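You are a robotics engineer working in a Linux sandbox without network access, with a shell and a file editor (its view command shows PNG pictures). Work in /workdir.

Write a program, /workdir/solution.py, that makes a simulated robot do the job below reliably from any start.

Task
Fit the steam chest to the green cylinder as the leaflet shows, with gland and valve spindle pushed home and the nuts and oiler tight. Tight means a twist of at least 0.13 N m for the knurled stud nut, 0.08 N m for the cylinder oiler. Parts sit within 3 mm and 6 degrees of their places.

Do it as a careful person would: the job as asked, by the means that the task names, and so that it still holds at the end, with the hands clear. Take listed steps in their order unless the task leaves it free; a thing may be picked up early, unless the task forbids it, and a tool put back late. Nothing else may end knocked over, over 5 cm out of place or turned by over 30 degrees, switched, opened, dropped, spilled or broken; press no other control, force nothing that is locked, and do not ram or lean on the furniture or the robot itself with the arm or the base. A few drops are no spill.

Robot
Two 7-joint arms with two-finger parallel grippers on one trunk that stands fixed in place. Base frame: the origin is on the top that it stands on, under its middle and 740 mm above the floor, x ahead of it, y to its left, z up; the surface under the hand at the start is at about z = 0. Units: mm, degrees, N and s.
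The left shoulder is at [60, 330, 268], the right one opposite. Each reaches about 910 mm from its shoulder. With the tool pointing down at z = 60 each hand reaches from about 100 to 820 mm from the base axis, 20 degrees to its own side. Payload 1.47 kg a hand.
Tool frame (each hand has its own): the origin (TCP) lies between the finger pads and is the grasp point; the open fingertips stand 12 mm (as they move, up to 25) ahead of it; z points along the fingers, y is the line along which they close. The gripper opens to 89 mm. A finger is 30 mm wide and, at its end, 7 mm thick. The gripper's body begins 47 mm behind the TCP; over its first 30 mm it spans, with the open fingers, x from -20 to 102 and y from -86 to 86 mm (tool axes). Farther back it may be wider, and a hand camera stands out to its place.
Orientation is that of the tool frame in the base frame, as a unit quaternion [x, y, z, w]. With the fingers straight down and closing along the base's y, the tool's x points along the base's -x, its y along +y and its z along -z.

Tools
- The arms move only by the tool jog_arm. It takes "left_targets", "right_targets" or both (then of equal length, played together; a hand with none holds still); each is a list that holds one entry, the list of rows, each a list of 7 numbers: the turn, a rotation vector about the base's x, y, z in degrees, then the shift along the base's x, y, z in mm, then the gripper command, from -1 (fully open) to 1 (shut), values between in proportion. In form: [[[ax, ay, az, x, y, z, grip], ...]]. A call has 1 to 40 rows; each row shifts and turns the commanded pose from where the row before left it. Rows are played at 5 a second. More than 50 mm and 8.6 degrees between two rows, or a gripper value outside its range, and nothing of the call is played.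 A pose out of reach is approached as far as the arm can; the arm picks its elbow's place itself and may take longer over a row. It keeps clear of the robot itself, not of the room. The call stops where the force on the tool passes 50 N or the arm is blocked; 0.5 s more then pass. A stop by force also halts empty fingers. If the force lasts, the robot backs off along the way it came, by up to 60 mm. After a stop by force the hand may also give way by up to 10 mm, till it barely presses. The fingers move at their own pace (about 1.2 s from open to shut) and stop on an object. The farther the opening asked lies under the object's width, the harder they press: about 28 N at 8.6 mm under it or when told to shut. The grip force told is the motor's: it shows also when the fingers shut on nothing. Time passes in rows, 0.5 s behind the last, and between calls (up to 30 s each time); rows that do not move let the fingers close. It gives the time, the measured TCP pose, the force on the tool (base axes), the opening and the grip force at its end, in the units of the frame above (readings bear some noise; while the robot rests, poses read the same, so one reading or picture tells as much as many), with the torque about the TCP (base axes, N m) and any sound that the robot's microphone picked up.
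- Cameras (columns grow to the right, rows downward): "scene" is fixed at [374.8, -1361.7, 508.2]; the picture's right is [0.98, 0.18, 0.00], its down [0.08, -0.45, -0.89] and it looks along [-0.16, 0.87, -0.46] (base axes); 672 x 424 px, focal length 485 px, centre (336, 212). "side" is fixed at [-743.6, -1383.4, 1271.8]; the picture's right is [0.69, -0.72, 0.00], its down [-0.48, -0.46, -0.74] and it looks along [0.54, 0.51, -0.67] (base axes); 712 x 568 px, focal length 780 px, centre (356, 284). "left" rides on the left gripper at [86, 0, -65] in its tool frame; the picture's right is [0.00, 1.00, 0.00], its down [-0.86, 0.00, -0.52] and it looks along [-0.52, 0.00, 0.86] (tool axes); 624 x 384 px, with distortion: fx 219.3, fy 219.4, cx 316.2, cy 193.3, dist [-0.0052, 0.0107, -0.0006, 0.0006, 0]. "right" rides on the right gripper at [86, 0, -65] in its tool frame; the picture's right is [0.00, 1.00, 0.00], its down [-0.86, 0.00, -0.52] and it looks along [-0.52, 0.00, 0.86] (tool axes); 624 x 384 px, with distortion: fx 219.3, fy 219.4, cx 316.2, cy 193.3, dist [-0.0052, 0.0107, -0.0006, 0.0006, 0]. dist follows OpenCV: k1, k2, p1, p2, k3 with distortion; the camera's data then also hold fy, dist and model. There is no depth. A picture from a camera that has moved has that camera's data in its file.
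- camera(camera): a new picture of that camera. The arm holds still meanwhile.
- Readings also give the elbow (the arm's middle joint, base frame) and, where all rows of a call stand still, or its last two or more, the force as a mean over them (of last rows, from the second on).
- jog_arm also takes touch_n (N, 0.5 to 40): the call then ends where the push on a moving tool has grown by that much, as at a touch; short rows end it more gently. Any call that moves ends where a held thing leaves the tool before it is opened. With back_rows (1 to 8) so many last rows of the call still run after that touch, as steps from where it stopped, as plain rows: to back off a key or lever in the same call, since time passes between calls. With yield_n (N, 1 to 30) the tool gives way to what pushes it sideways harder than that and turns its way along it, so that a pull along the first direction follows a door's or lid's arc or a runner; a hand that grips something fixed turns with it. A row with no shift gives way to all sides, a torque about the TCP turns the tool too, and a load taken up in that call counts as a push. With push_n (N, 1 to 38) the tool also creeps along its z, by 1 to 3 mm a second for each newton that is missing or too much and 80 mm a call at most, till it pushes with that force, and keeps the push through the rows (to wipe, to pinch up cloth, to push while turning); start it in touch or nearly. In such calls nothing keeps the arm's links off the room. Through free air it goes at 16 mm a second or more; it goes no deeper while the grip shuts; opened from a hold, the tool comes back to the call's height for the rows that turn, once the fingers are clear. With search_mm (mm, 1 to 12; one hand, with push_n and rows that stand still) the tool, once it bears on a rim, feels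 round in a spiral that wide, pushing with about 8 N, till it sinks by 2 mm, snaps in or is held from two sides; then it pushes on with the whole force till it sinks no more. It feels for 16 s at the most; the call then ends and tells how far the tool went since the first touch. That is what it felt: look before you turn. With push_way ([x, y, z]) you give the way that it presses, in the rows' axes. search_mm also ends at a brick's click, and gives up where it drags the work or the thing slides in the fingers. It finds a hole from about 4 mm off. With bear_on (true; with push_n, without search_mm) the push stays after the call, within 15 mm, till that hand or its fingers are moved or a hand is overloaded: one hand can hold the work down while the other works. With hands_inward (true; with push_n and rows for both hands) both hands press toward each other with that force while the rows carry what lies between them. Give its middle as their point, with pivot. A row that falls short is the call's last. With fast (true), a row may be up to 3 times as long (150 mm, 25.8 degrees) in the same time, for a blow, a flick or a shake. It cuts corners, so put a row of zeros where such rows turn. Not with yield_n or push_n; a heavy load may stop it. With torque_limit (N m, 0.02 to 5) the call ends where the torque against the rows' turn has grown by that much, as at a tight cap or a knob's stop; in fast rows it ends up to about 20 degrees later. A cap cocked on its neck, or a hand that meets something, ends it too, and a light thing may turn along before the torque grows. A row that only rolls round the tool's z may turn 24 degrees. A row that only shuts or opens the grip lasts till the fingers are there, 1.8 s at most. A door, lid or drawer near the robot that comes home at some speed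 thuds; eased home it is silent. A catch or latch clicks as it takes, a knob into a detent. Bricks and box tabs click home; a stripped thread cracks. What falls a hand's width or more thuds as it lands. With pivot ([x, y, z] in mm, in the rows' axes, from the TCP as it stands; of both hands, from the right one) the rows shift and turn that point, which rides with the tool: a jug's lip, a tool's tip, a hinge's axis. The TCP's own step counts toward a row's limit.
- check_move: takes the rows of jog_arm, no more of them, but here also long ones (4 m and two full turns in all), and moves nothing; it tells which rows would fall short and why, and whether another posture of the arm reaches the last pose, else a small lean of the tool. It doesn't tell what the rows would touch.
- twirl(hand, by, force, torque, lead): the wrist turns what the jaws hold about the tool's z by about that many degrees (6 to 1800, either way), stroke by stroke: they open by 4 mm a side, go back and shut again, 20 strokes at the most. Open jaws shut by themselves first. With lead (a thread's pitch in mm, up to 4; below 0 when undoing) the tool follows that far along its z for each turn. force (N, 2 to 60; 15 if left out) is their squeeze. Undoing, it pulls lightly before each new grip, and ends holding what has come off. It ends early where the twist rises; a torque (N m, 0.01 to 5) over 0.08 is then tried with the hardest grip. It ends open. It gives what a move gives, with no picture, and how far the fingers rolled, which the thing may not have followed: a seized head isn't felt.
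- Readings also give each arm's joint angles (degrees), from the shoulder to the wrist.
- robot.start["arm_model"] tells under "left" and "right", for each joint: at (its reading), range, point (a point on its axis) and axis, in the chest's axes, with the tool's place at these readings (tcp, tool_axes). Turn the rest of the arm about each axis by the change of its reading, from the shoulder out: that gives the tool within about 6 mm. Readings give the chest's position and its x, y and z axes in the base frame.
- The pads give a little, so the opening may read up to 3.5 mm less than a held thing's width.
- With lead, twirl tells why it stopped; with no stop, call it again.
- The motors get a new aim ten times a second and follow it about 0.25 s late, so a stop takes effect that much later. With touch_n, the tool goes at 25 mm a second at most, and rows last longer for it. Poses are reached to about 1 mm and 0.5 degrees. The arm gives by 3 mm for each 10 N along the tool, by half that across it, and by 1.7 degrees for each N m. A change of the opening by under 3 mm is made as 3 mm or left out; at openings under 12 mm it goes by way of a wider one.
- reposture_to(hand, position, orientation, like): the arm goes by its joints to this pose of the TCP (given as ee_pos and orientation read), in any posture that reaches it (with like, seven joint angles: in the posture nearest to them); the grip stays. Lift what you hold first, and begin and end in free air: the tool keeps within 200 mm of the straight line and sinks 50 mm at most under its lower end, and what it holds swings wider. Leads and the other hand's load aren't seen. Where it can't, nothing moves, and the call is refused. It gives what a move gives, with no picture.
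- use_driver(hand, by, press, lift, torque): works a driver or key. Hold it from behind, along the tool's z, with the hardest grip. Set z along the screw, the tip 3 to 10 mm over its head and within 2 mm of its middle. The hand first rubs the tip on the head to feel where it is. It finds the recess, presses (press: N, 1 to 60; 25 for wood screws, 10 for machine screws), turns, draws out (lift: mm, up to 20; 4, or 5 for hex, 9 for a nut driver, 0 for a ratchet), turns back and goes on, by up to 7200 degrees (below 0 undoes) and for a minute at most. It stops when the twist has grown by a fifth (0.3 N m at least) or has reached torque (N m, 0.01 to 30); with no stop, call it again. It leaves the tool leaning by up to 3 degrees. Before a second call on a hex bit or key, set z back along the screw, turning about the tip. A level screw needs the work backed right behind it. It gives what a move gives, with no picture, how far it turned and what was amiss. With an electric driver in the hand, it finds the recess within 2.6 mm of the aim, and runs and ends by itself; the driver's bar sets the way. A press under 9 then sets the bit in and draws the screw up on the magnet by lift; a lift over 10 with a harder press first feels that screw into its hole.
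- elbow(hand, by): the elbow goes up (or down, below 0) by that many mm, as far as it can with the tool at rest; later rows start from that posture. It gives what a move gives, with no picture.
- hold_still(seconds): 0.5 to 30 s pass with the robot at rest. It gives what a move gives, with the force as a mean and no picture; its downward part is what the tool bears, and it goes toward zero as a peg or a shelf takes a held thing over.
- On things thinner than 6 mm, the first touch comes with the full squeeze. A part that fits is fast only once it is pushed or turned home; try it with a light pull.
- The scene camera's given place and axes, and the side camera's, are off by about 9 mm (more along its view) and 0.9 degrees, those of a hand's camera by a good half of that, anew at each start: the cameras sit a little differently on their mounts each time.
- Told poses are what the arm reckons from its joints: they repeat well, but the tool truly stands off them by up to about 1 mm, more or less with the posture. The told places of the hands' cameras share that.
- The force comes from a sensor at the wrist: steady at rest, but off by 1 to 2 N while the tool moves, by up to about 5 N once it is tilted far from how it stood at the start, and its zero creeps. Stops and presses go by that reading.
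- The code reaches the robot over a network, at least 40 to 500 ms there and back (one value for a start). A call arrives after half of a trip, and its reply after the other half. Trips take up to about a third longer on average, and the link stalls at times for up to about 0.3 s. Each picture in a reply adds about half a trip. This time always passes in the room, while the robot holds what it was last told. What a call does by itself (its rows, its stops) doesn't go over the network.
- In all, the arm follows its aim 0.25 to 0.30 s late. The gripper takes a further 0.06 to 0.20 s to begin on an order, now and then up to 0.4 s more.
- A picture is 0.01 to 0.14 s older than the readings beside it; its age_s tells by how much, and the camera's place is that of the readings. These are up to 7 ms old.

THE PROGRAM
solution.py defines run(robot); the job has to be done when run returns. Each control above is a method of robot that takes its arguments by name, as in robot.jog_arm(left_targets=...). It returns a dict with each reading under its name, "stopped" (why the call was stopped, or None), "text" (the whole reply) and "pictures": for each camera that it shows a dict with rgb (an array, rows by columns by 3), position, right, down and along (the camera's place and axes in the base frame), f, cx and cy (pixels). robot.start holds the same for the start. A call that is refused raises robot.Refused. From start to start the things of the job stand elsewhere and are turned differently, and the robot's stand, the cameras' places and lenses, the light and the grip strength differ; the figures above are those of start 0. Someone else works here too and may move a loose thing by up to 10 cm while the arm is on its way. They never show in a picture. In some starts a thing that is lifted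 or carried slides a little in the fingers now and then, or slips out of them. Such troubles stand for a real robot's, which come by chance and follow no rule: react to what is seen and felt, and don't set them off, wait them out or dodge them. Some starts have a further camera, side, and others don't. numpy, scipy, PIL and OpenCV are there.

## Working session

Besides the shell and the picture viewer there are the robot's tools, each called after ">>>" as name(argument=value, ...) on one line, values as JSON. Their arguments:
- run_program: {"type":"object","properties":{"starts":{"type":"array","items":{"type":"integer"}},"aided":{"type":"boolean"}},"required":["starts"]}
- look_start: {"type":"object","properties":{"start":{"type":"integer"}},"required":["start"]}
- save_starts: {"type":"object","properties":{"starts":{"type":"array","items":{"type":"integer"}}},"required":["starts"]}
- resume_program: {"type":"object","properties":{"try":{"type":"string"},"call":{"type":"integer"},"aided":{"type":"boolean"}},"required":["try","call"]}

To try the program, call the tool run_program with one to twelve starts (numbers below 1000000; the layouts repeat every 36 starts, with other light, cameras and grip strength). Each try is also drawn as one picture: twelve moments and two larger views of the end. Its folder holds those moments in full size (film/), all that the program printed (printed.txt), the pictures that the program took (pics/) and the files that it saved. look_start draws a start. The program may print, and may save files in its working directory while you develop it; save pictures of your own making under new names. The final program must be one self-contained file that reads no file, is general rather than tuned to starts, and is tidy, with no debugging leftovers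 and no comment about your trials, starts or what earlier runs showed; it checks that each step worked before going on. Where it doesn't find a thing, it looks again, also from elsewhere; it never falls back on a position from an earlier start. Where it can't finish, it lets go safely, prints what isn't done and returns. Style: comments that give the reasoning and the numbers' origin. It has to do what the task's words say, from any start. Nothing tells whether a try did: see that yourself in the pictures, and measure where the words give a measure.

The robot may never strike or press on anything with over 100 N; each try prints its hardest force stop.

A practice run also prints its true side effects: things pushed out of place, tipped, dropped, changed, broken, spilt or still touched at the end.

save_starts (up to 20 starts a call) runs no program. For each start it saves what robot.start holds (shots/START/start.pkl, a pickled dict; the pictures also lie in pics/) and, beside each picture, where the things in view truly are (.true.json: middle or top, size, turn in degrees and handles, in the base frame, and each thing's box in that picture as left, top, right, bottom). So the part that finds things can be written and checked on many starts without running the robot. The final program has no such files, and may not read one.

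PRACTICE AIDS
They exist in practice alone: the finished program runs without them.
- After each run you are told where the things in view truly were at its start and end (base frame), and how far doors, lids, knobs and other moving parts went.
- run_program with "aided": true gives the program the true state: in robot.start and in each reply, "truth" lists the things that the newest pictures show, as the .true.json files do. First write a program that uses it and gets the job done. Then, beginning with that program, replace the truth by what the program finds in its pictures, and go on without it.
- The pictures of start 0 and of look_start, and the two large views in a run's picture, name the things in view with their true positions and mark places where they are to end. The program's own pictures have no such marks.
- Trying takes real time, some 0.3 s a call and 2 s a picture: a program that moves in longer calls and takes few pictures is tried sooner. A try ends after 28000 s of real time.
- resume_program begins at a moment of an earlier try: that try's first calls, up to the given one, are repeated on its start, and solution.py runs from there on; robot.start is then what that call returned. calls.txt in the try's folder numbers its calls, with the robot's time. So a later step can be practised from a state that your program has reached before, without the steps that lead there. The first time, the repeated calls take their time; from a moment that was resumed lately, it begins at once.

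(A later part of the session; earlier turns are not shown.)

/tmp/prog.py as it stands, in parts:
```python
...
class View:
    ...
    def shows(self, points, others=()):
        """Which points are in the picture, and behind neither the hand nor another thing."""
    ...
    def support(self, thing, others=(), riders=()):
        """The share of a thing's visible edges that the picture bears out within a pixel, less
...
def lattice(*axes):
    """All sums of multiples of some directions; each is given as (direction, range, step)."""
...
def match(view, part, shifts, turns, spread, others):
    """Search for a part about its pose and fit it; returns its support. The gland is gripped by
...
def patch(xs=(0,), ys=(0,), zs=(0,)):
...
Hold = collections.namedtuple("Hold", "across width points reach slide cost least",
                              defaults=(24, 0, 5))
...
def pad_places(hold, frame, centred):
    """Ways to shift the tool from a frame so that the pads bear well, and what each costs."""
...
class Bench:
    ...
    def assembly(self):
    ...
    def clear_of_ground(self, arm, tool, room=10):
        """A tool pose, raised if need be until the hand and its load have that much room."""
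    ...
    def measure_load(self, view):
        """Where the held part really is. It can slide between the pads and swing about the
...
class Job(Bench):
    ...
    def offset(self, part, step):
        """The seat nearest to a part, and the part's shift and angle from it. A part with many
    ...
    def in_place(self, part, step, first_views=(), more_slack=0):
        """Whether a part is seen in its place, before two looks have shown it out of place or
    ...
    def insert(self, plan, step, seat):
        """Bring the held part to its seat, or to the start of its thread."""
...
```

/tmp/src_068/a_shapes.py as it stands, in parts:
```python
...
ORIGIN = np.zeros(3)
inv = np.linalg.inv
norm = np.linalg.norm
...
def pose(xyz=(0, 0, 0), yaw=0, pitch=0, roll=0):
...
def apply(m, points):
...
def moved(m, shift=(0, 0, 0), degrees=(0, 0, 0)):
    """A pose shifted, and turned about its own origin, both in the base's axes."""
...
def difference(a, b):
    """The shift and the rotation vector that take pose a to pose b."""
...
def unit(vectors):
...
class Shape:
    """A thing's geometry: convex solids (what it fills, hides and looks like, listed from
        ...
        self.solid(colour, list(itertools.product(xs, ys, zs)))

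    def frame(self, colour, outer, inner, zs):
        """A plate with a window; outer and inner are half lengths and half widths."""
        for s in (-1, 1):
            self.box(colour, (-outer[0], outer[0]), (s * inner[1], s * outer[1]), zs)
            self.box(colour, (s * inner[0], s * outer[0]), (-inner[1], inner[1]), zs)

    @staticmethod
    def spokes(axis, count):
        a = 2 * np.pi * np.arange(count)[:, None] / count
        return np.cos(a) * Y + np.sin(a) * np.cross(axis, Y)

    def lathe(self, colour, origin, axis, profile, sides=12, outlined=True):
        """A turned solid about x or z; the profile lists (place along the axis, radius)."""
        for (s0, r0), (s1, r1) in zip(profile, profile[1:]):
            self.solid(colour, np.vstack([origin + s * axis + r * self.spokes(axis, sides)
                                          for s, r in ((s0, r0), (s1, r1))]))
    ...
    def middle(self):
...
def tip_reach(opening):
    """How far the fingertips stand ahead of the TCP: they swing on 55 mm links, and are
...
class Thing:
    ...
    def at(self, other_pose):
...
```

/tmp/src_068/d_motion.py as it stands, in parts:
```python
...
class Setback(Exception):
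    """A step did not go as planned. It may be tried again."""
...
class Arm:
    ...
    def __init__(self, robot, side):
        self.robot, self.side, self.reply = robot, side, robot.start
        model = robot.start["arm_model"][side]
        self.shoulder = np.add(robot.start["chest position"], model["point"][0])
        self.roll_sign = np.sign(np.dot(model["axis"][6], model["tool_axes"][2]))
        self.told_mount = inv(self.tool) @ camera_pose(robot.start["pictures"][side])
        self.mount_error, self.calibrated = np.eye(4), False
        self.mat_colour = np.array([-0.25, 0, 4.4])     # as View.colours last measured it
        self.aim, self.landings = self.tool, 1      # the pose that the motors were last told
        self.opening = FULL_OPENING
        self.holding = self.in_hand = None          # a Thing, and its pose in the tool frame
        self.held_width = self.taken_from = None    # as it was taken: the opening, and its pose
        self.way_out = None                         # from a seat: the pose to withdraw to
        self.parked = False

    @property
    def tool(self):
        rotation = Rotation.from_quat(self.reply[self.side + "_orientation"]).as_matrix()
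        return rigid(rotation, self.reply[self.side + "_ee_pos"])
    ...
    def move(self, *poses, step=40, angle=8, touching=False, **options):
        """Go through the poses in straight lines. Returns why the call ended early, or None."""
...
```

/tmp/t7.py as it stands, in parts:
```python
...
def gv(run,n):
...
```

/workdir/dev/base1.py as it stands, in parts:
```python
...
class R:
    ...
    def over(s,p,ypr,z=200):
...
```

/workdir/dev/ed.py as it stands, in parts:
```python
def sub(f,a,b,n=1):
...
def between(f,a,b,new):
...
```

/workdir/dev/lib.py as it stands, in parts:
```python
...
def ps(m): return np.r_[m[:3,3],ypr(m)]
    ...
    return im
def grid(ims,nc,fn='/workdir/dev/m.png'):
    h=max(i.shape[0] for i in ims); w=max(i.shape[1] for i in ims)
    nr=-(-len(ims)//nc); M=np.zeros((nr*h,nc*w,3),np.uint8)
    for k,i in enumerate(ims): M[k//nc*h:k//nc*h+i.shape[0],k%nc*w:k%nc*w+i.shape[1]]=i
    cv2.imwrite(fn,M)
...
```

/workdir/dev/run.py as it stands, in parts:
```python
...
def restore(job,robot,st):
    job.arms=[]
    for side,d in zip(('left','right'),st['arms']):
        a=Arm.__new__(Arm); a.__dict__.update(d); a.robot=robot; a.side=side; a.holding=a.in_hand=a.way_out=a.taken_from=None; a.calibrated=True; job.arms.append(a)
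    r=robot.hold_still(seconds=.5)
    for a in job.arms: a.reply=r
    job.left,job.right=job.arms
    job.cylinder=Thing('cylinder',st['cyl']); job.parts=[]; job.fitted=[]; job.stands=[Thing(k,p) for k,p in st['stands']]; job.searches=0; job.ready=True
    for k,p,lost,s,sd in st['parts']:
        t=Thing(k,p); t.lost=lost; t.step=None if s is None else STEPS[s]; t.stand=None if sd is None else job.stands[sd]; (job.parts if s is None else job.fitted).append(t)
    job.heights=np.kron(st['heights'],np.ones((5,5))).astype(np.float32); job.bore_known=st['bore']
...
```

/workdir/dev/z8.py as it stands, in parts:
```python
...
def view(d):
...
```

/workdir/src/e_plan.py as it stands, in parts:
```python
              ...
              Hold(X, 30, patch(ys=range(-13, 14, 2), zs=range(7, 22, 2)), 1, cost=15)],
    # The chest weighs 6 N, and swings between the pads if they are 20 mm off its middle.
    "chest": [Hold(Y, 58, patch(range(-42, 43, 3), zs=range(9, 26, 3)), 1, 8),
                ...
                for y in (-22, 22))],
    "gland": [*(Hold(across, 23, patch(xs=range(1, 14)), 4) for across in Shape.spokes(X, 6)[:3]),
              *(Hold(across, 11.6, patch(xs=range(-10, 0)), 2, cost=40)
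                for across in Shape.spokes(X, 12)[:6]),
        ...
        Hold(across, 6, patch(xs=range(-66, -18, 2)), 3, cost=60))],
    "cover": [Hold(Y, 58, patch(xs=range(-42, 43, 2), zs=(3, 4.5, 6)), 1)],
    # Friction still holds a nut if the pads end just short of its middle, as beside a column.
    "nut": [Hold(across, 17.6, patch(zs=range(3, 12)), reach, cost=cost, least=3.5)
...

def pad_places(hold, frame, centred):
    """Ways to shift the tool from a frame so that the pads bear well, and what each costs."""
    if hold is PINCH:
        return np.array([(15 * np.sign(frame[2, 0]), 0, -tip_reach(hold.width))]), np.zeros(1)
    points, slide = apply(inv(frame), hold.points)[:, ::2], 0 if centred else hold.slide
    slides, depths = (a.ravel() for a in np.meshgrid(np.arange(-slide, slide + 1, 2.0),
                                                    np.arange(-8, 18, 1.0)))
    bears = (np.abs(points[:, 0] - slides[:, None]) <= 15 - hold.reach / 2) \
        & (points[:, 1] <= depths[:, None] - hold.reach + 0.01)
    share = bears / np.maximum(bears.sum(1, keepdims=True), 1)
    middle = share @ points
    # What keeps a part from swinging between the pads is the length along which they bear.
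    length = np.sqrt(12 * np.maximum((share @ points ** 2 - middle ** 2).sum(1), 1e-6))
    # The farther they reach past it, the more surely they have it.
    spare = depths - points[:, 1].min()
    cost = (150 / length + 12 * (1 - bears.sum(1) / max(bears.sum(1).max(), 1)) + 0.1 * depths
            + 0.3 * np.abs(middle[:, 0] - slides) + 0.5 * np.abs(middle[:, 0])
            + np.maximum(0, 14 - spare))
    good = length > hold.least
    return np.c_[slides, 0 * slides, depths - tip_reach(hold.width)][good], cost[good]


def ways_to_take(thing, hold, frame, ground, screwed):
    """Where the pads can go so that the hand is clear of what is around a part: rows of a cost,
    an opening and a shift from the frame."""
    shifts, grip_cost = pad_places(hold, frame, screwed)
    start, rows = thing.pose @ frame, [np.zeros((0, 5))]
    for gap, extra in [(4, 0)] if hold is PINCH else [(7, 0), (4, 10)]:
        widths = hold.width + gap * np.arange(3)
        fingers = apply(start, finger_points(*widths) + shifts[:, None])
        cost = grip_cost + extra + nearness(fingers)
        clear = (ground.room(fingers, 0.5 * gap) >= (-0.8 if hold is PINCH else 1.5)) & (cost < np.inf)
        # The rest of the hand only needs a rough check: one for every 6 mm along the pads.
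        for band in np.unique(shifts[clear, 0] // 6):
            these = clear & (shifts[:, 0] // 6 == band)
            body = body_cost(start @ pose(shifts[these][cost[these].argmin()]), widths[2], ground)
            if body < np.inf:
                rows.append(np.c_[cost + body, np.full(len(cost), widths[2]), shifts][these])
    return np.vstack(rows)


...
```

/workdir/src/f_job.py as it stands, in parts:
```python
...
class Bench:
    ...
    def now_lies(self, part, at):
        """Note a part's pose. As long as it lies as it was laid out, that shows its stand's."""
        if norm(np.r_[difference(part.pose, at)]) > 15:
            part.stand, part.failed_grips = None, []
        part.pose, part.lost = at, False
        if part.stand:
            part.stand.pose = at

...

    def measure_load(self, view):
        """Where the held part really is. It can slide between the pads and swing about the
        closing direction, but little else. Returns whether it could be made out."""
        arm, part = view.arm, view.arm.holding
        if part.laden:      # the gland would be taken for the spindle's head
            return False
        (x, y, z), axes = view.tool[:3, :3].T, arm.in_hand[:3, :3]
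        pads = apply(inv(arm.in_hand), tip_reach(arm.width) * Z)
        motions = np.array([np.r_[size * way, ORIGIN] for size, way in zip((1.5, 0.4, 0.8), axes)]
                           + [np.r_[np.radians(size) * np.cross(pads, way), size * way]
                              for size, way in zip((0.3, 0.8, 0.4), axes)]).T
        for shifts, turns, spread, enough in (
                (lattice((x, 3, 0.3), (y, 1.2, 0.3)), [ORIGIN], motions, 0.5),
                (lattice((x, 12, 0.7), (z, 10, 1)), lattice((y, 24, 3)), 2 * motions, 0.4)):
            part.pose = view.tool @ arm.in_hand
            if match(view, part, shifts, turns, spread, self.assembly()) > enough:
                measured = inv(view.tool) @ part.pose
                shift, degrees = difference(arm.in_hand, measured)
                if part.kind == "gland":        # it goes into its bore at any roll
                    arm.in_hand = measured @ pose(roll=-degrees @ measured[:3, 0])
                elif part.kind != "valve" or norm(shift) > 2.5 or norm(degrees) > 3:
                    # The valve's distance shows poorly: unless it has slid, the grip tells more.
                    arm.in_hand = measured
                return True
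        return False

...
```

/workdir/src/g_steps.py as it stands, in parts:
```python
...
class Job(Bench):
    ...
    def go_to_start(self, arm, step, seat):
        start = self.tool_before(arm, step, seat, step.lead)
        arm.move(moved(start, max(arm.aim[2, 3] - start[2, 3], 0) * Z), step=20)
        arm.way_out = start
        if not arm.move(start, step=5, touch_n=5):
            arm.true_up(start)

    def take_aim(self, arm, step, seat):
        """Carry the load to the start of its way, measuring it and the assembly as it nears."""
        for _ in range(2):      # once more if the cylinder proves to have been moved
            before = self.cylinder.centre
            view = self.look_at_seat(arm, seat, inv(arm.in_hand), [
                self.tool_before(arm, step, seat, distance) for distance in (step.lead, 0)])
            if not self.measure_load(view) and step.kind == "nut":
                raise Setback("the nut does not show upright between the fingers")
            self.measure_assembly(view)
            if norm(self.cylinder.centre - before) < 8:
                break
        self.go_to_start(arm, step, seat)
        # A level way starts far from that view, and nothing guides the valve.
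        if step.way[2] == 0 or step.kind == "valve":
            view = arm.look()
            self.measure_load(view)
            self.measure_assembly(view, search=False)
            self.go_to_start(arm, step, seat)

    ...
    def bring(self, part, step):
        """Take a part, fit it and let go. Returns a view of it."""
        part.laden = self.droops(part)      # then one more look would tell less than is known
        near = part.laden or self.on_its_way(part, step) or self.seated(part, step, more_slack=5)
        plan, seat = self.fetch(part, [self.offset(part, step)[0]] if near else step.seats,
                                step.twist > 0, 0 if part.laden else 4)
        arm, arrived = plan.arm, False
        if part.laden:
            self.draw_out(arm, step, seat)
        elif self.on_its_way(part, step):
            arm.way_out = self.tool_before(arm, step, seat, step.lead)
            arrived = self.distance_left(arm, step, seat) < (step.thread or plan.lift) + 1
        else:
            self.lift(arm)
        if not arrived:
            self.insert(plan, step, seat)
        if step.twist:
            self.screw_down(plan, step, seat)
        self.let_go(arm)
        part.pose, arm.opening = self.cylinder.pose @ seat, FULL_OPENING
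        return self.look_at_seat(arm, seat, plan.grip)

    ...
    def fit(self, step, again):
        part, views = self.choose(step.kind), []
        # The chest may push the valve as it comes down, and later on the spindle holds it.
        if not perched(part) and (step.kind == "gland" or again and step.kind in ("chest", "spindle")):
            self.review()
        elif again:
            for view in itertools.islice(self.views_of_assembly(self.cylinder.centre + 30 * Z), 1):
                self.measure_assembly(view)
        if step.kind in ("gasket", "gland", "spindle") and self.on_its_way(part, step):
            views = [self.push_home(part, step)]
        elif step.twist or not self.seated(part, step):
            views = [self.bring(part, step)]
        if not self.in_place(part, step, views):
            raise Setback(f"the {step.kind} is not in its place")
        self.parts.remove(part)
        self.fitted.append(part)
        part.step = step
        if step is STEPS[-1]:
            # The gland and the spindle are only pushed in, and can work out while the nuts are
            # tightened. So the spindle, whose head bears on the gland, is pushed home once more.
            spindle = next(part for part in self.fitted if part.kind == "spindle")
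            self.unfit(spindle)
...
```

```bash
cd /workdir; cat /tmp/bash_jobs.1000/788188f97ece/stdout | tail -n +28; kill -- -$(cat /tmp/bash_jobs.1000/788188f97ece/pid); cat > /tmp/e2.py <<'EOF'
import sys; sys.path.insert(0,'/workdir/dev')
from ed import *
# self-collision of the pads with wider portions of the part
sub(E,'''def pad_places(hold, frame, centred):''','''def pad_places(shape, hold, frame, centred):''')
sub(E,'''    good = length > hold.least
''','''    # They must not close on a wider portion of the part.
    x, y, z = apply(inv(frame), shape.corners).T
    wider = np.abs(np.abs(y) - hold.width / 2 - 5) < 3.5
    fouled = (np.abs(x[wider] - slides[:, None]) < 17) & (z[wider] < depths[:, None] + 1.5)
    good = (length > hold.least) & ~fouled.any(1)
''')
sub(E,'pad_places(hold, frame, screwed)','pad_places(thing.shape, hold, frame, screwed)')
sub(E,'''    "gland": [*(Hold(across, 23, patch(xs=range(1, 14)), 4) for across in Shape.spokes(X, 6)[:3]),
''','''    "gland": [*(Hold(across, width, patch(xs=range(1, 14)), 4)      # across corners or flats
                for across, width in zip(Shape.spokes(X, 12), (23, 20) * 3)),
''')
sub(E,'''    "cover": [Hold(Y, 58, patch(xs=range(-42, 43, 2), zs=(3, 4.5, 6)), 1)],
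''','''    "cover": [Hold(Y, 58, patch(xs=range(-42, 43, 2), zs=(3, 4.5, 6)), 1, slide, cost)
              for slide, cost in ((12, 0), (24, 60))],
''')
sub(E,'''    # The chest weighs 6 N, and swings between the pads if they are 20 mm off its middle.''',
'''    # The chest and the cover may swing between the pads if these are 20 mm off their middle.''')
sub(F,'''        if norm(np.r_[difference(part.pose, at)]) > 15:
            part.stand, part.failed_grips = None, []
''','''        if norm(np.r_[difference(part.pose, at)]) > 15:
            part.stand = None
        if norm(part.at(at).centre - part.centre) > 10:
            part.failed_grips = []
''')
between(F,'    def measure_load(self, view):','    @staticmethod\n    def let_go','''    def measure_load(self, view, swing=0):
        """Where the held part really is. It can slide between the pads and swing about the
        closing direction, but little else. Returns whether it could be made out."""
        arm, part = view.arm, view.arm.holding
        if part.laden:      # the gland would be taken for the spindle's head
            return True
        tips = pose(tip_reach(arm.width) * Z)
        held = tips @ pose(pitch=swing) @ inv(tips) @ arm.in_hand
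        (x, y, z), axes, pads = view.tool[:3, :3].T, held[:3, :3], (inv(held) @ tips)[:3, 3]
        motions = np.array([np.r_[size * way, ORIGIN] for size, way in zip((1.5, 0.4, 0.8), axes)]
                           + [np.r_[np.radians(size) * np.cross(pads, way), size * way]
                              for size, way in zip((0.3, 0.8, 0.4), axes)]).T
        for shifts, turns, spread, enough in (
                (lattice((x, 3, 0.3), (y, 1.2, 0.3)), [ORIGIN], motions, 0.5),
                (lattice((x, 12, 0.7), (z, 10, 1)), lattice((y, 24, 3)), 2 * motions, 0.4)):
            part.pose = view.tool @ held
            if match(view, part, shifts, turns, spread, self.assembly()) > enough + 0.1 * bool(swing):
                arm.in_hand = inv(view.tool) @ part.pose
                shift, degrees = difference(held, arm.in_hand)
                if part.kind == "gland":        # it goes into its bore at any roll
                    arm.in_hand = arm.in_hand @ pose(roll=-degrees @ arm.in_hand[:3, 0])
                elif part.kind == "valve":
                    # Little of it shows. Across the pads the grip tells more than the camera,
                    # and along them as much, unless it has clearly slid.
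                    arm.in_hand = moved(arm.in_hand, -shift * Y) if max(norm(shift), norm(degrees)) > 2.5 \\
                        else moved(held, shift * (0.5, 0, 0.5))
                return True
        return False

''')
sub(G,'''            if not self.measure_load(view) and step.kind == "nut":
                raise Setback("the nut does not show upright between the fingers")
''','''            if not self.measure_load(view):
                # If it has swung right down, it can only be set down as it hangs.
                if step.kind != "nut" and any(self.measure_load(view, swing)
                                              for swing in (85, -85, 45, -45)):
                    arm.taken_from = None
                raise Setback(f"the {step.kind} does not sit in the fingers as it should")
''')
sub(G,'''        arm.move(moved(start, max(arm.aim[2, 3] - start[2, 3], 0) * Z), step=20)
''','''        over = moved(start, max(arm.aim[2, 3] - start[2, 3], 0) * Z)
        back = (arm.aim - over)[:3, 3] * (1, 1, 0)
        # On the way there the fingers may pass over a stud.
        rise = max((self.clear_of_ground(arm, moved(over, d * unit(back)), 5)[2, 3] - over[2, 3]
                    for d in np.arange(10, norm(back), 6)), default=0) * Z
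        arm.move(*[moved(arm.aim, rise)] * int(rise[2] > 1), moved(over, rise), step=20)
''')
sub(D,'''        self.parked = False

    @property
    def tool''','''        self.parked = False
        self.miss = 0.0         # along its y: by how much it has proved to misplace the valve

    @property
    def tool''')
sub(G,'''        arm, arrived = plan.arm, False
''','''        arm, arrived = plan.arm, False
        arm.in_hand = moved(arm.in_hand, arm.miss * Y * (step.kind == "valve"))
''')
sub(G,'''        if not self.in_place(part, step, views):
            raise''','''        if not self.in_place(part, step, views):
            if step.kind == "valve" and views and not part.lost:
                # The camera and the arm are each off by up to 1 mm, much the same every time.
                miss = self.cylinder.pose[:3, :3] @ self.offset(part, step)[1] @ views[0].tool[:3, 1]
                views[0].arm.miss += 0.6 * miss * (abs(miss) < 2.2)
            raise''')
EOF
python /tmp/e2.py; sed -i 's/a.calibrated=True; job.arms.append/a.calibrated=True; a.miss=0; job.arms.append/' dev/run.py dev/lib.py
cat > /tmp/h9.py <<'EOF'
import sys; sys.path.insert(0,'/tmp'); sys.path.insert(0,'/workdir/dev')
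from t7 import *
for run,n in (('068_start1181',307),):
  for sw in (0,85,-85,45,-45):
    v,j=gv(run,n); s=v.arm.holding; t0=time.time()
    print(sw,j.measure_load(v,sw),s.centre,ps(s.pose),v.support(s,j.assembly()),time.time()-t0)
EOF
python /tmp/h9.py; sed -n '/^def moved/,/^def /p;/^def pose/,/^def /p' src/a_shapes.py; sed -n '/^class Ground/,/^def /p' src/d_motion.py
```

```text
0 False [298.33  36.31 171.33] [298.4   36.33 158.83 -89.45   0.12   0.33] 0.24074074074074073 0.18023014068603516
85 False [297.99  60.93 175.45] [298.18  48.56 173.63 -90.48 -81.65   1.34] 0.21951219512195122 0.15735673904418945
-85 True [297.77  71.99 121.83] [297.62  84.39 120.25 -86.53  82.72   2.79] 0.9154929577464789 0.11602449417114258
45 False [297.7   64.73 184.38] [297.7   58.51 173.53 -90.28 -29.85   0.17] 0.1414141414141414 0.13950419425964355
-45 False [298.21  42.86 147.13] [298.19  47.93 135.71 -89.18  23.92   0.22] 0.24528301886792453 0.15021109580993652
def pose(xyz=(0, 0, 0), yaw=0, pitch=0, roll=0):
    return rigid(turn(yaw * Z) @ turn(pitch * Y) @ turn(roll * X), xyz)


def apply(m, points):
def moved(m, shift=(0, 0, 0), degrees=(0, 0, 0)):
    """A pose shifted, and turned about its own origin, both in the base's axes."""
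    return rigid(turn(degrees) @ m[:3, :3], m[:3, 3] + shift)


def difference(a, b):
class Ground:
    """The height of all that stands on the bench, on a millimetre grid. The hands come from
    above, so this is all that is needed to keep them clear."""
    CORNER, SIZE = np.array([-300, -1300]), np.array([1200, 2600])
    RING = np.array([(0, 0)] + [(np.cos(a), np.sin(a)) for a in np.arange(8) * np.pi / 4])

    def __init__(self, things, heights=None):
        self.z = np.zeros(self.SIZE, np.float32)
        solids = [apply(t.pose, corners) for t in things for _, corners, _ in t.shape.solids]
        for corners in sorted(solids, key=lambda c: c[:, 2].max()):
            cells = ((corners[:, :2] - self.CORNER)[:, ::-1] * 16).astype(np.int32)
            cv2.fillConvexPoly(self.z, cv2.convexHull(cells), corners[:, 2].max(), shift=4)
        if heights is not None:
            np.maximum(self.z, heights, out=self.z)

    def height(self, points, margin=0):
        """The greatest height within margin of each point."""
        cells = points[..., None, :2] + margin * self.RING - self.CORNER + 0.5
        i, j = np.moveaxis(np.clip(cells, 0, self.SIZE - 1).astype(int), -1, 0)
        return self.z[i, j].max(-1)

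    def room(self, points, margin):
        """How far the points may sink, if they keep margin away from things sideways."""
        return (points[..., 2] - self.height(points, margin)).min(-1)


def column_gap(points):
```

```bash
cd /workdir && wc -l src/*.py && cat dev/b.sh && ls runs/068_start1175/s0* runs/068_start1184/s0* runs/068_start1181/s0* && ps aux | grep python | head
```

```text
   432 src/a_shapes.py
   324 src/b_edges.py
   394 src/c_find.py
   338 src/d_motion.py
   183 src/e_plan.py
   565 src/f_job.py
   418 src/g_steps.py
  2654 total
#!/bin/bash
# b.sh [last step] [state file]
cd /workdir
{ cat src/*.py dev/shim.py $X; echo "LAST=${1:-99}"; if [ -n "$2" ]; then python -c "
import zlib,base64,sys; print('STATE=',base64.b64encode(zlib.compress(open('$2','rb').read())))"; else echo "STATE=None"; fi; cat dev/run.py; } > solution.py
python -c "import ast;ast.parse(open('solution.py').read())" && wc -l solution.py
runs/068_start1175/s02_143.pkl
runs/068_start1175/s02_178.pkl
runs/068_start1175/s02_77.pkl
runs/068_start1175/s02_89.pkl
runs/068_start1175/s03_208.pkl
runs/068_start1175/s04_239.pkl
runs/068_start1175/s04_254.pkl
runs/068_start1175/s04_274.pkl
runs/068_start1175/s04_301.pkl
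runs/068_start1175/s04_324.pkl
runs/068_start1181/s02_107.pkl
runs/068_start1181/s03_134.pkl
runs/068_start1181/s04_165.pkl
runs/068_start1181/s05_226.pkl
runs/068_start1181/s06_260.pkl
runs/068_start1181/s07_294.pkl
runs/068_start1181/s07_323.pkl
runs/068_start1181/s08_376.pkl
runs/068_start1181/s09_417.pkl
runs/068_start1184/s02_119.pkl
runs/068_start1184/s02_150.pkl
runs/068_start1184/s02_194.pkl
runs/068_start1184/s02_203.pkl
runs/068_start1184/s02_80.pkl
agent    26102  0.0  0.0   4320  2676 ?        S    00:47   0:00 grep python
```

```bash
cd /workdir && cat src/g_steps.py
```

```text
# ------------------------------------------------------------------------------------------
# The assembly
# ------------------------------------------------------------------------------------------
def any_yaw(place, step):
    return [pose(place, yaw) for yaw in range(0, 360, step)]


def any_roll(place, step):
    return [pose(place, roll=roll) for roll in range(0, 360, step)]


# A step of the leaflet, in the cylinder's frame. The part goes to one of its seats along way,
# from lead mm before it, where it is still 4 to 6 mm clear. It counts as fitted within slack of
# its seat. One that is screwed on goes the last mm on a thread, until it takes the twist.
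Step = collections.namedtuple("Step", "name kind seats way lead slack thread pitch twist",
                              defaults=(0, 0, 0))
STEPS = [
    Step("the first gasket", "gasket", any_yaw(78 * Z, 180), -Z, 56, (2, 2, 1.5)),
    # The chest's window leaves the valve 1 mm on either side.
    Step("the slide valve", "valve", any_yaw(78 * Z, 180), -Z, 8, (1.9, 1.15, 1.5)),
    Step("the chest", "chest", [pose(80 * Z)], -Z, 54, (2, 2, 1.5)),
    Step("the gland", "gland", any_roll((48, 0, 93), 60), -X, 18, (2.5, 2.5, 2.5)),
    Step("the valve spindle", "spindle", any_roll((62, 0, 93), 20), -X, 110, (3, 2.5, 2.5)),
    Step("the second gasket", "gasket", any_yaw(106 * Z, 180), -Z, 28, (2, 2, 2)),
    Step("the cover", "cover", any_yaw(108 * Z, 180), -Z, 26, (2, 2, 2)),
    *(Step(f"nut {number}", "nut", any_yaw(stud + 116 * Z, 30), -Z, 18, (2.5, 2.5, 2), 5, 0.8, 0.13)
      for number, stud in enumerate(STUDS, 1)),
    Step("the oiler", "oiler", any_yaw(126 * Z, 30), -Z, 12, (2.5, 2.5, 2), 3.5, 1.0, 0.08),
]


class Job(Bench):
    TRIES = 10      # for each step

    # ---- where a part stands, compared with its seat -------------------------------------
    def offset(self, part, step):
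        """The seat nearest to a part, and the part's shift and angle from it. A part with many
        seats is round, and may stand turned any way about its axis."""
        at = inv(self.cylinder.pose) @ part.pose
        seat = min(step.seats, key=lambda seat: norm(difference(seat, at)[1]))
        shift, degrees = difference(seat, at)
        return seat, shift, norm(np.cross(degrees, step.way) if len(step.seats) > 2 else degrees)

    def seated(self, part, step, more_slack=0):
        _, shift, angle = self.offset(part, step)
        beyond = np.clip(shift @ step.way, 0, 2)        # it can't be: that is the camera's error
        return (np.abs(shift - beyond * step.way) - more_slack < step.slack).all() and angle < 4

    def on_its_way(self, part, step):
        """Whether a part is on its studs or in its bore, so that it can't be lifted away."""
        _, shift, angle = self.offset(part, step)
        return step.kind != "valve" and angle < 10 and norm(np.cross(shift, step.way)) < 4 \
            and -4 < -shift @ step.way < step.lead - 5

    def look_at_seat(self, arm, seat, grip, then=()):
        """A picture with the seat under the camera and any load out of the line of sight. The
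        hand is turned as it is for fitting, so that the arm's errors are much the same."""
        at = self.cylinder.pose @ seat
        tool = rigid((at @ grip)[:3, :3], at[:3, 3]) @ pose((-45, 0, -80))
        if arm.holding and arm.holding.kind == "gland":     # it could fall into the open chest
            out = self.cylinder.pose[:3, 0]
            tool = moved(tool, max(0, 75 - (tool - self.cylinder.pose)[:3, 3] @ out) * out)
        self.go(arm, self.clear_of_ground(arm, tool), then)
        return arm.look()

    def measure_at_seat(self, view, part, step):
        """Find a part at its seat or on the way there; returns whether it shows. Only the valve
        has no guide, and can be far off sideways."""
        seat, others = self.offset(part, step)[0], self.things()
        x, y, z = self.cylinder.pose[:3, :3].T
        way, reach = self.cylinder.pose[:3, :3] @ step.way, min(step.lead - 5, 30) / 2
        part.pose = self.cylinder.pose @ seat
        if step.kind == "valve":
            edges = match(view, part, lattice((x, 18, 0.5), (y, 5, 0.5)), lattice((z, 6, 2)),
                          [1, 1, 0.3, 0.3, 0.3, 1.5], others)
        else:
            edges = match(view, part, lattice((way, reach, 0.5), (y, 0.5, 0.5)) - reach * way,
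                          [ORIGIN], [0.7, 0.7, 0.7, 1, 1, 1], others)
        hiding = [view.arm.holding] * bool(view.arm.holding) \
            + self.fitted[2:] * (step.kind == "spindle")
        colours = likeness(view, part, view.unhidden(hiding))
        note("seated", part.kind, *self.offset(part, step)[1:], round(edges, 2), round(colours, 2))
        return edges > 0.45 and edges + colours > 0.9

    def find_drooping(self, views, spindle):
        """If the spindle works so far out that the gland leaves the bore as well, it droops by
        up to 25 degrees, with the gland riding on it. Note that pose if the views show it."""
        others, found = [thing for thing in self.things(spindle) if thing.kind != "gland"], []
        for view, droop in itertools.product(views, range(12, 28, 3)):
            copy = spindle.at(self.cylinder.pose @ pose((PLATE[0], 0, 90), pitch=droop) @ pose(60 * X))
            view.scan(copy, lattice((copy.pose[:3, 0], 35, 0.7)), [ORIGIN], others)
            fit_edges(views, {copy: [2, 2, 2, 0.1, 2, 2]}, others)
            copy.score = np.mean([one.support(copy, others) + likeness(one, copy, one.unhidden(others))
                                  for one in views])
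            found.append(copy)
        best = max(found, key=lambda copy: copy.score)
        note("drooping", ps(inv(self.cylinder.pose) @ best.pose), round(best.score, 2))
        if best.score > 0.7:
            spindle.pose = best.pose

    def droops(self, part):
        """Whether a part is the spindle, hanging out of the bore."""
        bore = apply(inv(part.pose) @ self.cylinder.pose, BORE)
        return part.kind == "spindle" and norm(bore[1:]) < 7 and -103 < bore[0] < 0 \
            and part.pose[2, 0] < -0.15

    def views_of_assembly(self, point, sides=(0, 45, -45, 90, -90)):
        return self.views_of(point, heading(self.cylinder.pose[:, 0]) + np.array(sides))

    def in_place(self, part, step, first_views=(), more_slack=0):
        """Whether a part is seen in its place, before two looks have shown it out of place or
        four not at all. How far the gland and the spindle are in shows best from the side."""
        views = self.views_of_assembly(part.centre) if step.way[2] else \
            self.views_of_assembly(self.cylinder.pose[:3] @ (65, 0, 93, 1), (90, -90, 60, -60))
        elsewhere, at, looked = [], part.pose, []
        for view in itertools.islice(itertools.chain(first_views, views), 4):
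            looked.append(view)
            self.measure_assembly(view)
            if self.measure_at_seat(view, part, step):
                if self.seated(part, step, more_slack):
                    part.lost = False
                    return True
                elsewhere.append(part.pose)
                if len(elsewhere) == 2:
                    break
        part.pose, part.lost = (elsewhere[-1], False) if elsewhere else (at, True)
        if step.kind == "spindle" and len(self.fitted) > 5 and looked:
            # Under the cover little of it shows; failing all else, push_home feels for it.
            part.lost = False
            self.find_drooping(looked, part)
        return False

    # ---- bringing a part to its seat -----------------------------------------------------
    def tool_before(self, arm, step, seat, distance):
        """Where the tool is when its load is that far from its seat."""
        return self.cylinder.pose @ pose(-distance * step.way) @ seat @ inv(arm.in_hand)

    def distance_left(self, arm, step, seat):
        return float((seat - inv(self.cylinder.pose) @ arm.tool @ arm.in_hand)[:3, 3] @ step.way)

    def go_to_start(self, arm, step, seat):
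        start = self.tool_before(arm, step, seat, step.lead)
        over = moved(start, max(arm.aim[2, 3] - start[2, 3], 0) * Z)
        back = (arm.aim - over)[:3, 3] * (1, 1, 0)
        # On the way there the fingers may pass over a stud.
        rise = max((self.clear_of_ground(arm, moved(over, d * unit(back)), 5)[2, 3] - over[2, 3]
                    for d in np.arange(10, norm(back), 6)), default=0) * Z
        arm.move(*[moved(arm.aim, rise)] * int(rise[2] > 1), moved(over, rise), step=20)
        arm.way_out = start
        if not arm.move(start, step=5, touch_n=5):
            arm.true_up(start)

    def take_aim(self, arm, step, seat):
        """Carry the load to the start of its way, measuring it and the assembly as it nears."""
        for _ in range(2):      # once more if the cylinder proves to have been moved
            before = self.cylinder.centre
            view = self.look_at_seat(arm, seat, inv(arm.in_hand), [
                self.tool_before(arm, step, seat, distance) for distance in (step.lead, 0)])
            if not self.measure_load(view):
                # If it has swung right down, it can only be set down as it hangs.
                if step.kind != "nut" and any(self.measure_load(view, swing)
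                                              for swing in (85, -85, 45, -45)):
                    arm.taken_from = None
                raise Setback(f"the {step.kind} does not sit in the fingers as it should")
            self.measure_assembly(view)
            if norm(self.cylinder.centre - before) < 8:
                break
        self.go_to_start(arm, step, seat)
        # A level way starts far from that view, and nothing guides the valve.
        if step.way[2] == 0 or step.kind == "valve":
            view = arm.look()
            self.measure_load(view)
            self.measure_assembly(view, search=False)
            self.go_to_start(arm, step, seat)

    def slide_in(self, arm, step, seat, stop):
        """Advance the load at 6 mm a second until it bears, or is stop mm from its seat. The
        play on the studs is 0.7 mm and the arm is no truer than that, so a part often catches;
        from there on it is steered by feel alone. Returns whether it got there."""
        way, zero = self.cylinder.pose[:3, :3] @ step.way, arm.wrench
        left, catches = self.distance_left(arm, step, seat), 0
        for _ in range(12):
            before = left
            arm.shift((left - (stop or -2)) * way, step=1.2, touch_n=3, touching=True)
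            arm.relax(zero, way)
            left = self.distance_left(arm, step, seat)
            note("slide", step.kind, round(left, 1), (arm.wrench - zero).ravel())
            catches = catches + 1 if left > before - 1 else 1
            # The distance is good to 2 mm or so; in doubt, a part is there if it goes no farther.
            # The spindle may also have slid along the pads, which the camera can hardly tell.
            arrived = left < stop + (1.8 if catches < 3 else 8 if step.kind == "spindle" else 3.5)
            if arrived or catches > 4:
                break
            # Before it has entered, a part may be farther off than its play.
            arm.wiggle(way, 1.4 + 0.4 * (catches - 1) * (left > step.lead - 8))
            arm.relax(zero, way)
        if arrived and step.kind == "valve":
            arm.true_up(self.tool_before(arm, step, seat, 0))
        if arrived and step.way[2] == 0:
            # Push it home, with half of the force that would shift the cylinder. Then ease
            # off, or it would spring back when let go.
            arm.press([arm.aim] * 6, 6, way)
            arm.shift(0.3 * min((arm.force - zero[0]) @ way, 0) * way, touching=True)
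            note("eased", round(self.distance_left(arm, step, seat), 1), (arm.wrench - zero).ravel())
        return arrived

    def insert(self, plan, step, seat):
        """Bring the held part to its seat, or to the start of its thread."""
        arm = plan.arm
        for _ in range(3):
            if arm.way_out is None:
                self.take_aim(arm, step, seat)
            if self.slide_in(arm, step, seat, step.thread or plan.lift):
                return
            if step.kind == "spindle" and self.distance_left(arm, step, seat) < 28:
                return          # it would drag the gland out with it; push_home does the rest
            self.withdraw(arm)
        raise Setback(f"the {step.kind} catches on its way in")

    def screw_down(self, plan, step, seat):
        """Turn the part between the fingers until it is tight."""
        arm, part, planned = plan.arm, plan.arm.holding, inv(plan.grip)
        shift, degrees = difference(arm.in_hand, planned)
        arm.holding = arm.way_out = None
        if norm(shift) > 2 or norm(degrees[:2]) > 2:
            # It has slid in the fingers, which have to turn about its axis.
            part_at, arm.in_hand = arm.tool @ arm.in_hand, planned
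            arm.grip(plan.opening)
            arm.move(part_at @ plan.grip, step=2, angle=2, touch_n=6, touching=True)
        axis, took_twist = arm.tool[:3, 3], 0

        def twirl(degrees, over):
            # The strokes drift off the axis, and follow the pitch even if the part does not. The
            # fingers must not come to rub on the cover, which would pass for the twist.
            z = arm.tool[2, 3] + max(0, 0.5 - self.distance_left(arm, step, seat))
            upright = tool_pose((*axis[:2], z), attitude(arm.tool)[0])
            if norm(np.r_[difference(arm.tool, upright)]) > 1.2:
                arm.move(upright, touching=True)
            rolled = arm.twirl(degrees, step.twist + over, step.pitch)
            if arm.width < plan.hold.width + 3:     # they end 8 mm wider than what they turned
                part.lost = True
                raise Setback(f"the {step.kind} is no longer between the fingers")
            return rolled

        for _ in range(9):
            if twirl(1200, 0.005) < np.inf:
                # The wrist's reading scatters by 0.02 N m, so one stroke goes well over the
                # twist, or as far as the pads grip. After that the part has to stand fast.
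                twirl(45, 0.06)
                took_twist += 1
                if twirl(45, 0.015) < 8 or took_twist == 4:
                    return
        raise Setback(f"the {step.kind} does not get tight")

    def draw_out(self, arm, step, seat):
        """Pull the drooping spindle out of the bore, turning it level about that as it comes."""
        bore, along = self.cylinder.pose @ pose(BORE), arm.holding.pose[:3, 0]
        shift = (step.lead - self.distance_left(arm, step, seat)) * along
        degrees = angle_between(along, bore[:3, 0]) * unit(np.cross(along, bore[:3, 0]))
        if arm.move(*(moved(bore, degrees=t * degrees) @ inv(bore) @ moved(arm.aim, t * shift)
                      for t in np.linspace(0.2, 1, 5)), step=3, angle=2, touch_n=9, touching=True):
            self.let_go(arm)
            raise Setback("the spindle is jammed in the bore")

    def bring(self, part, step):
        """Take a part, fit it and let go. Returns a view of it."""
        part.laden = self.droops(part)      # then one more look would tell less than is known
        near = part.laden or self.on_its_way(part, step) or self.seated(part, step, more_slack=5)
        plan, seat = self.fetch(part, [self.offset(part, step)[0]] if near else step.seats,
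                                step.twist > 0, 0 if part.laden else 4)
        arm, arrived = plan.arm, False
        arm.in_hand = moved(arm.in_hand, arm.miss * Y * (step.kind == "valve"))
        if part.laden:
            self.draw_out(arm, step, seat)
        elif self.on_its_way(part, step):
            arm.way_out = self.tool_before(arm, step, seat, step.lead)
            arrived = self.distance_left(arm, step, seat) < (step.thread or plan.lift) + 1
        else:
            self.lift(arm)
        if not arrived:
            self.insert(plan, step, seat)
        if step.twist:
            self.screw_down(plan, step, seat)
        self.let_go(arm)
        part.pose, arm.opening = self.cylinder.pose @ seat, FULL_OPENING
        return self.look_at_seat(arm, seat, plan.grip)

    def push_home(self, part, step):
        """Push a part the rest of its way with the fingertips. Returns a view of it."""
        seat, way = step.seats[0], self.cylinder.pose[:3, :3] @ step.way
        out, corner = max(-self.offset(part, step)[1] @ step.way, 0), part.shape.corners.max(0)
        if step.kind == "gasket":       # on the middle of both its long sides
            opening, place = 37, (0, 0, corner[2] + tip_reach(37))
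        else:                           # with the edge of the fingers, down to 5 mm below its axis
            opening, place = 0, (corner[0] + 15, 0, tip_reach(0) - 5)
        grips = [tool_pose(place, yaw) for yaw in (180, 0)]
        for arm, grip in sorted(itertools.product(self.arms, grips), key=lambda option: (
                option[0].strain(self.cylinder.pose @ seat @ option[1]) + 40 * option[0].parked)):
            self.use(arm)
            arm.opening, arm.in_hand = opening, inv(grip)
            start, home = (self.tool_before(arm, step, seat, d) for d in (out + 8, 0))
            if arm.travel(moved(start, 30 * Z), self.ground(), [start, home]):
                if not arm.move(start, step=4, touch_n=5):
                    self.slide_in(arm, step, seat, 0)
                part.lost = self.distance_left(arm, step, seat) < -6
                arm.shift(-4 * way, step=2, touching=True)
                arm.shift(30 * Z, step=10, touching=True)
                if part.lost:
                    raise Setback(f"the fingers did not meet the {step.kind}")
                arm.opening = FULL_OPENING
                return self.look_at_seat(arm, seat, grip)
        raise Setback(f"neither arm can get at the {step.kind}")

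    # ---- the job as a whole --------------------------------------------------------------
    def unfit(self, part):
        self.fitted.remove(part)
        self.parts.append(part)
        part.step = None

    def take_off(self, part):
        """Take the last part off the assembly again, and set it down."""
        step = part.step
        self.unfit(part)
        arm = self.fetch(part, [self.offset(part, step)[0]])[0].arm
        arm.way_out = moved(arm.aim, -step.lead * self.cylinder.pose[:3, :3] @ step.way)
        self.clear_hands()

    def review(self):
        """Without the spindle nothing holds the gland or the valve, so they may be knocked out
        of place. To put the valve back, what has been fitted since is taken off again."""
        for part in self.fitted:
            valve = part.kind == "valve" and len(self.fitted) <= 4
            hemmed_in = valve and part is not self.fitted[-1]
            if (valve or part.kind == "gland") \
                    and not self.in_place(part, part.step, more_slack=0.8 * hemmed_in):
                while valve and self.fitted[-1] is not part:
                    self.take_off(self.fitted[-1])
                self.unfit(part)
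                raise Setback(f"the {part.kind} has been knocked out of place")

    def dig_out(self):
        """The gland is small enough to fall into the open chest, where the fingers can't follow.
        Then the chest comes off again, and the valve too if need be."""
        while 0 < len(self.fitted) < 4 and any(part.kind == "gland" for part in self.parts):
            gland = self.choose("gland")
            x, y, z = apply(inv(self.cylinder.pose), gland.centre)
            if abs(x) > 40 or abs(y) > PLATE[1] or z < 70 or self.rearrange(gland):
                return
            if len(self.fitted) == 1:
                raise Setback("the gland lies between the studs, out of the fingers' reach")
            self.take_off(self.fitted[-1])
            gland.lost = True

    def fit(self, step, again):
        part, views = self.choose(step.kind), []
        # The chest may push the valve as it comes down, and later on the spindle holds it.
        if not perched(part) and (step.kind == "gland" or again and step.kind in ("chest", "spindle")):
            self.review()
        elif again:
            for view in itertools.islice(self.views_of_assembly(self.cylinder.centre + 30 * Z), 1):
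                self.measure_assembly(view)
        if step.kind in ("gasket", "gland", "spindle") and self.on_its_way(part, step):
            views = [self.push_home(part, step)]
        elif step.twist or not self.seated(part, step):
            views = [self.bring(part, step)]
        if not self.in_place(part, step, views):
            if step.kind == "valve" and views and not part.lost:
                # The camera and the arm are each off by up to 1 mm, much the same every time.
                miss = self.cylinder.pose[:3, :3] @ self.offset(part, step)[1] @ views[0].tool[:3, 1]
                views[0].arm.miss += 0.6 * miss * (abs(miss) < 2.2)
            raise Setback(f"the {step.kind} is not in its place")
        self.parts.remove(part)
        self.fitted.append(part)
        part.step = step
        if step is STEPS[-1]:
            # The gland and the spindle are only pushed in, and can work out while the nuts are
            # tightened. So the spindle, whose head bears on the gland, is pushed home once more.
            spindle = next(part for part in self.fitted if part.kind == "spindle")
            self.unfit(spindle)
            self.in_place(spindle, STEPS[4])

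    def undone(self):
        return [step for step in STEPS if not any(part.step is step for part in self.fitted)]

    def work(self, errors):
        """Go through the steps. After a setback the hands are cleared, and the step is taken up
        again from what is seen then."""
        setbacks, trouble = collections.Counter(), False
        while self.undone() and max(setbacks.values(), default=0) < self.TRIES:
            step = self.undone()[0]
            note("=====", len(self.fitted) + 1, step.name)
            try:
                if trouble:
                    self.clear_hands()
                    self.dig_out()
                if not self.ready:
                    self.set_up()
                self.fit(self.undone()[0], trouble)
                trouble = False
            except errors as error:
                print(f"Setback with {step.name}: {error}.")
                note("SETBACK", error)
                setbacks[step.name] += 1
                trouble = True


def run(robot):
    job, errors = Job(robot), (Setback, robot.Refused)
    job.work(errors)
    for tidy_up in (job.clear_hands, *(functools.partial(job.park, arm) for arm in job.arms)):
        try:
            tidy_up()
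        except errors as error:
            print(f"While clearing the hands: {error}.")
    undone = ", ".join(step.name for step in job.undone())
    print(f"Not fitted: {undone}." if undone else "The steam chest is fitted.")
```

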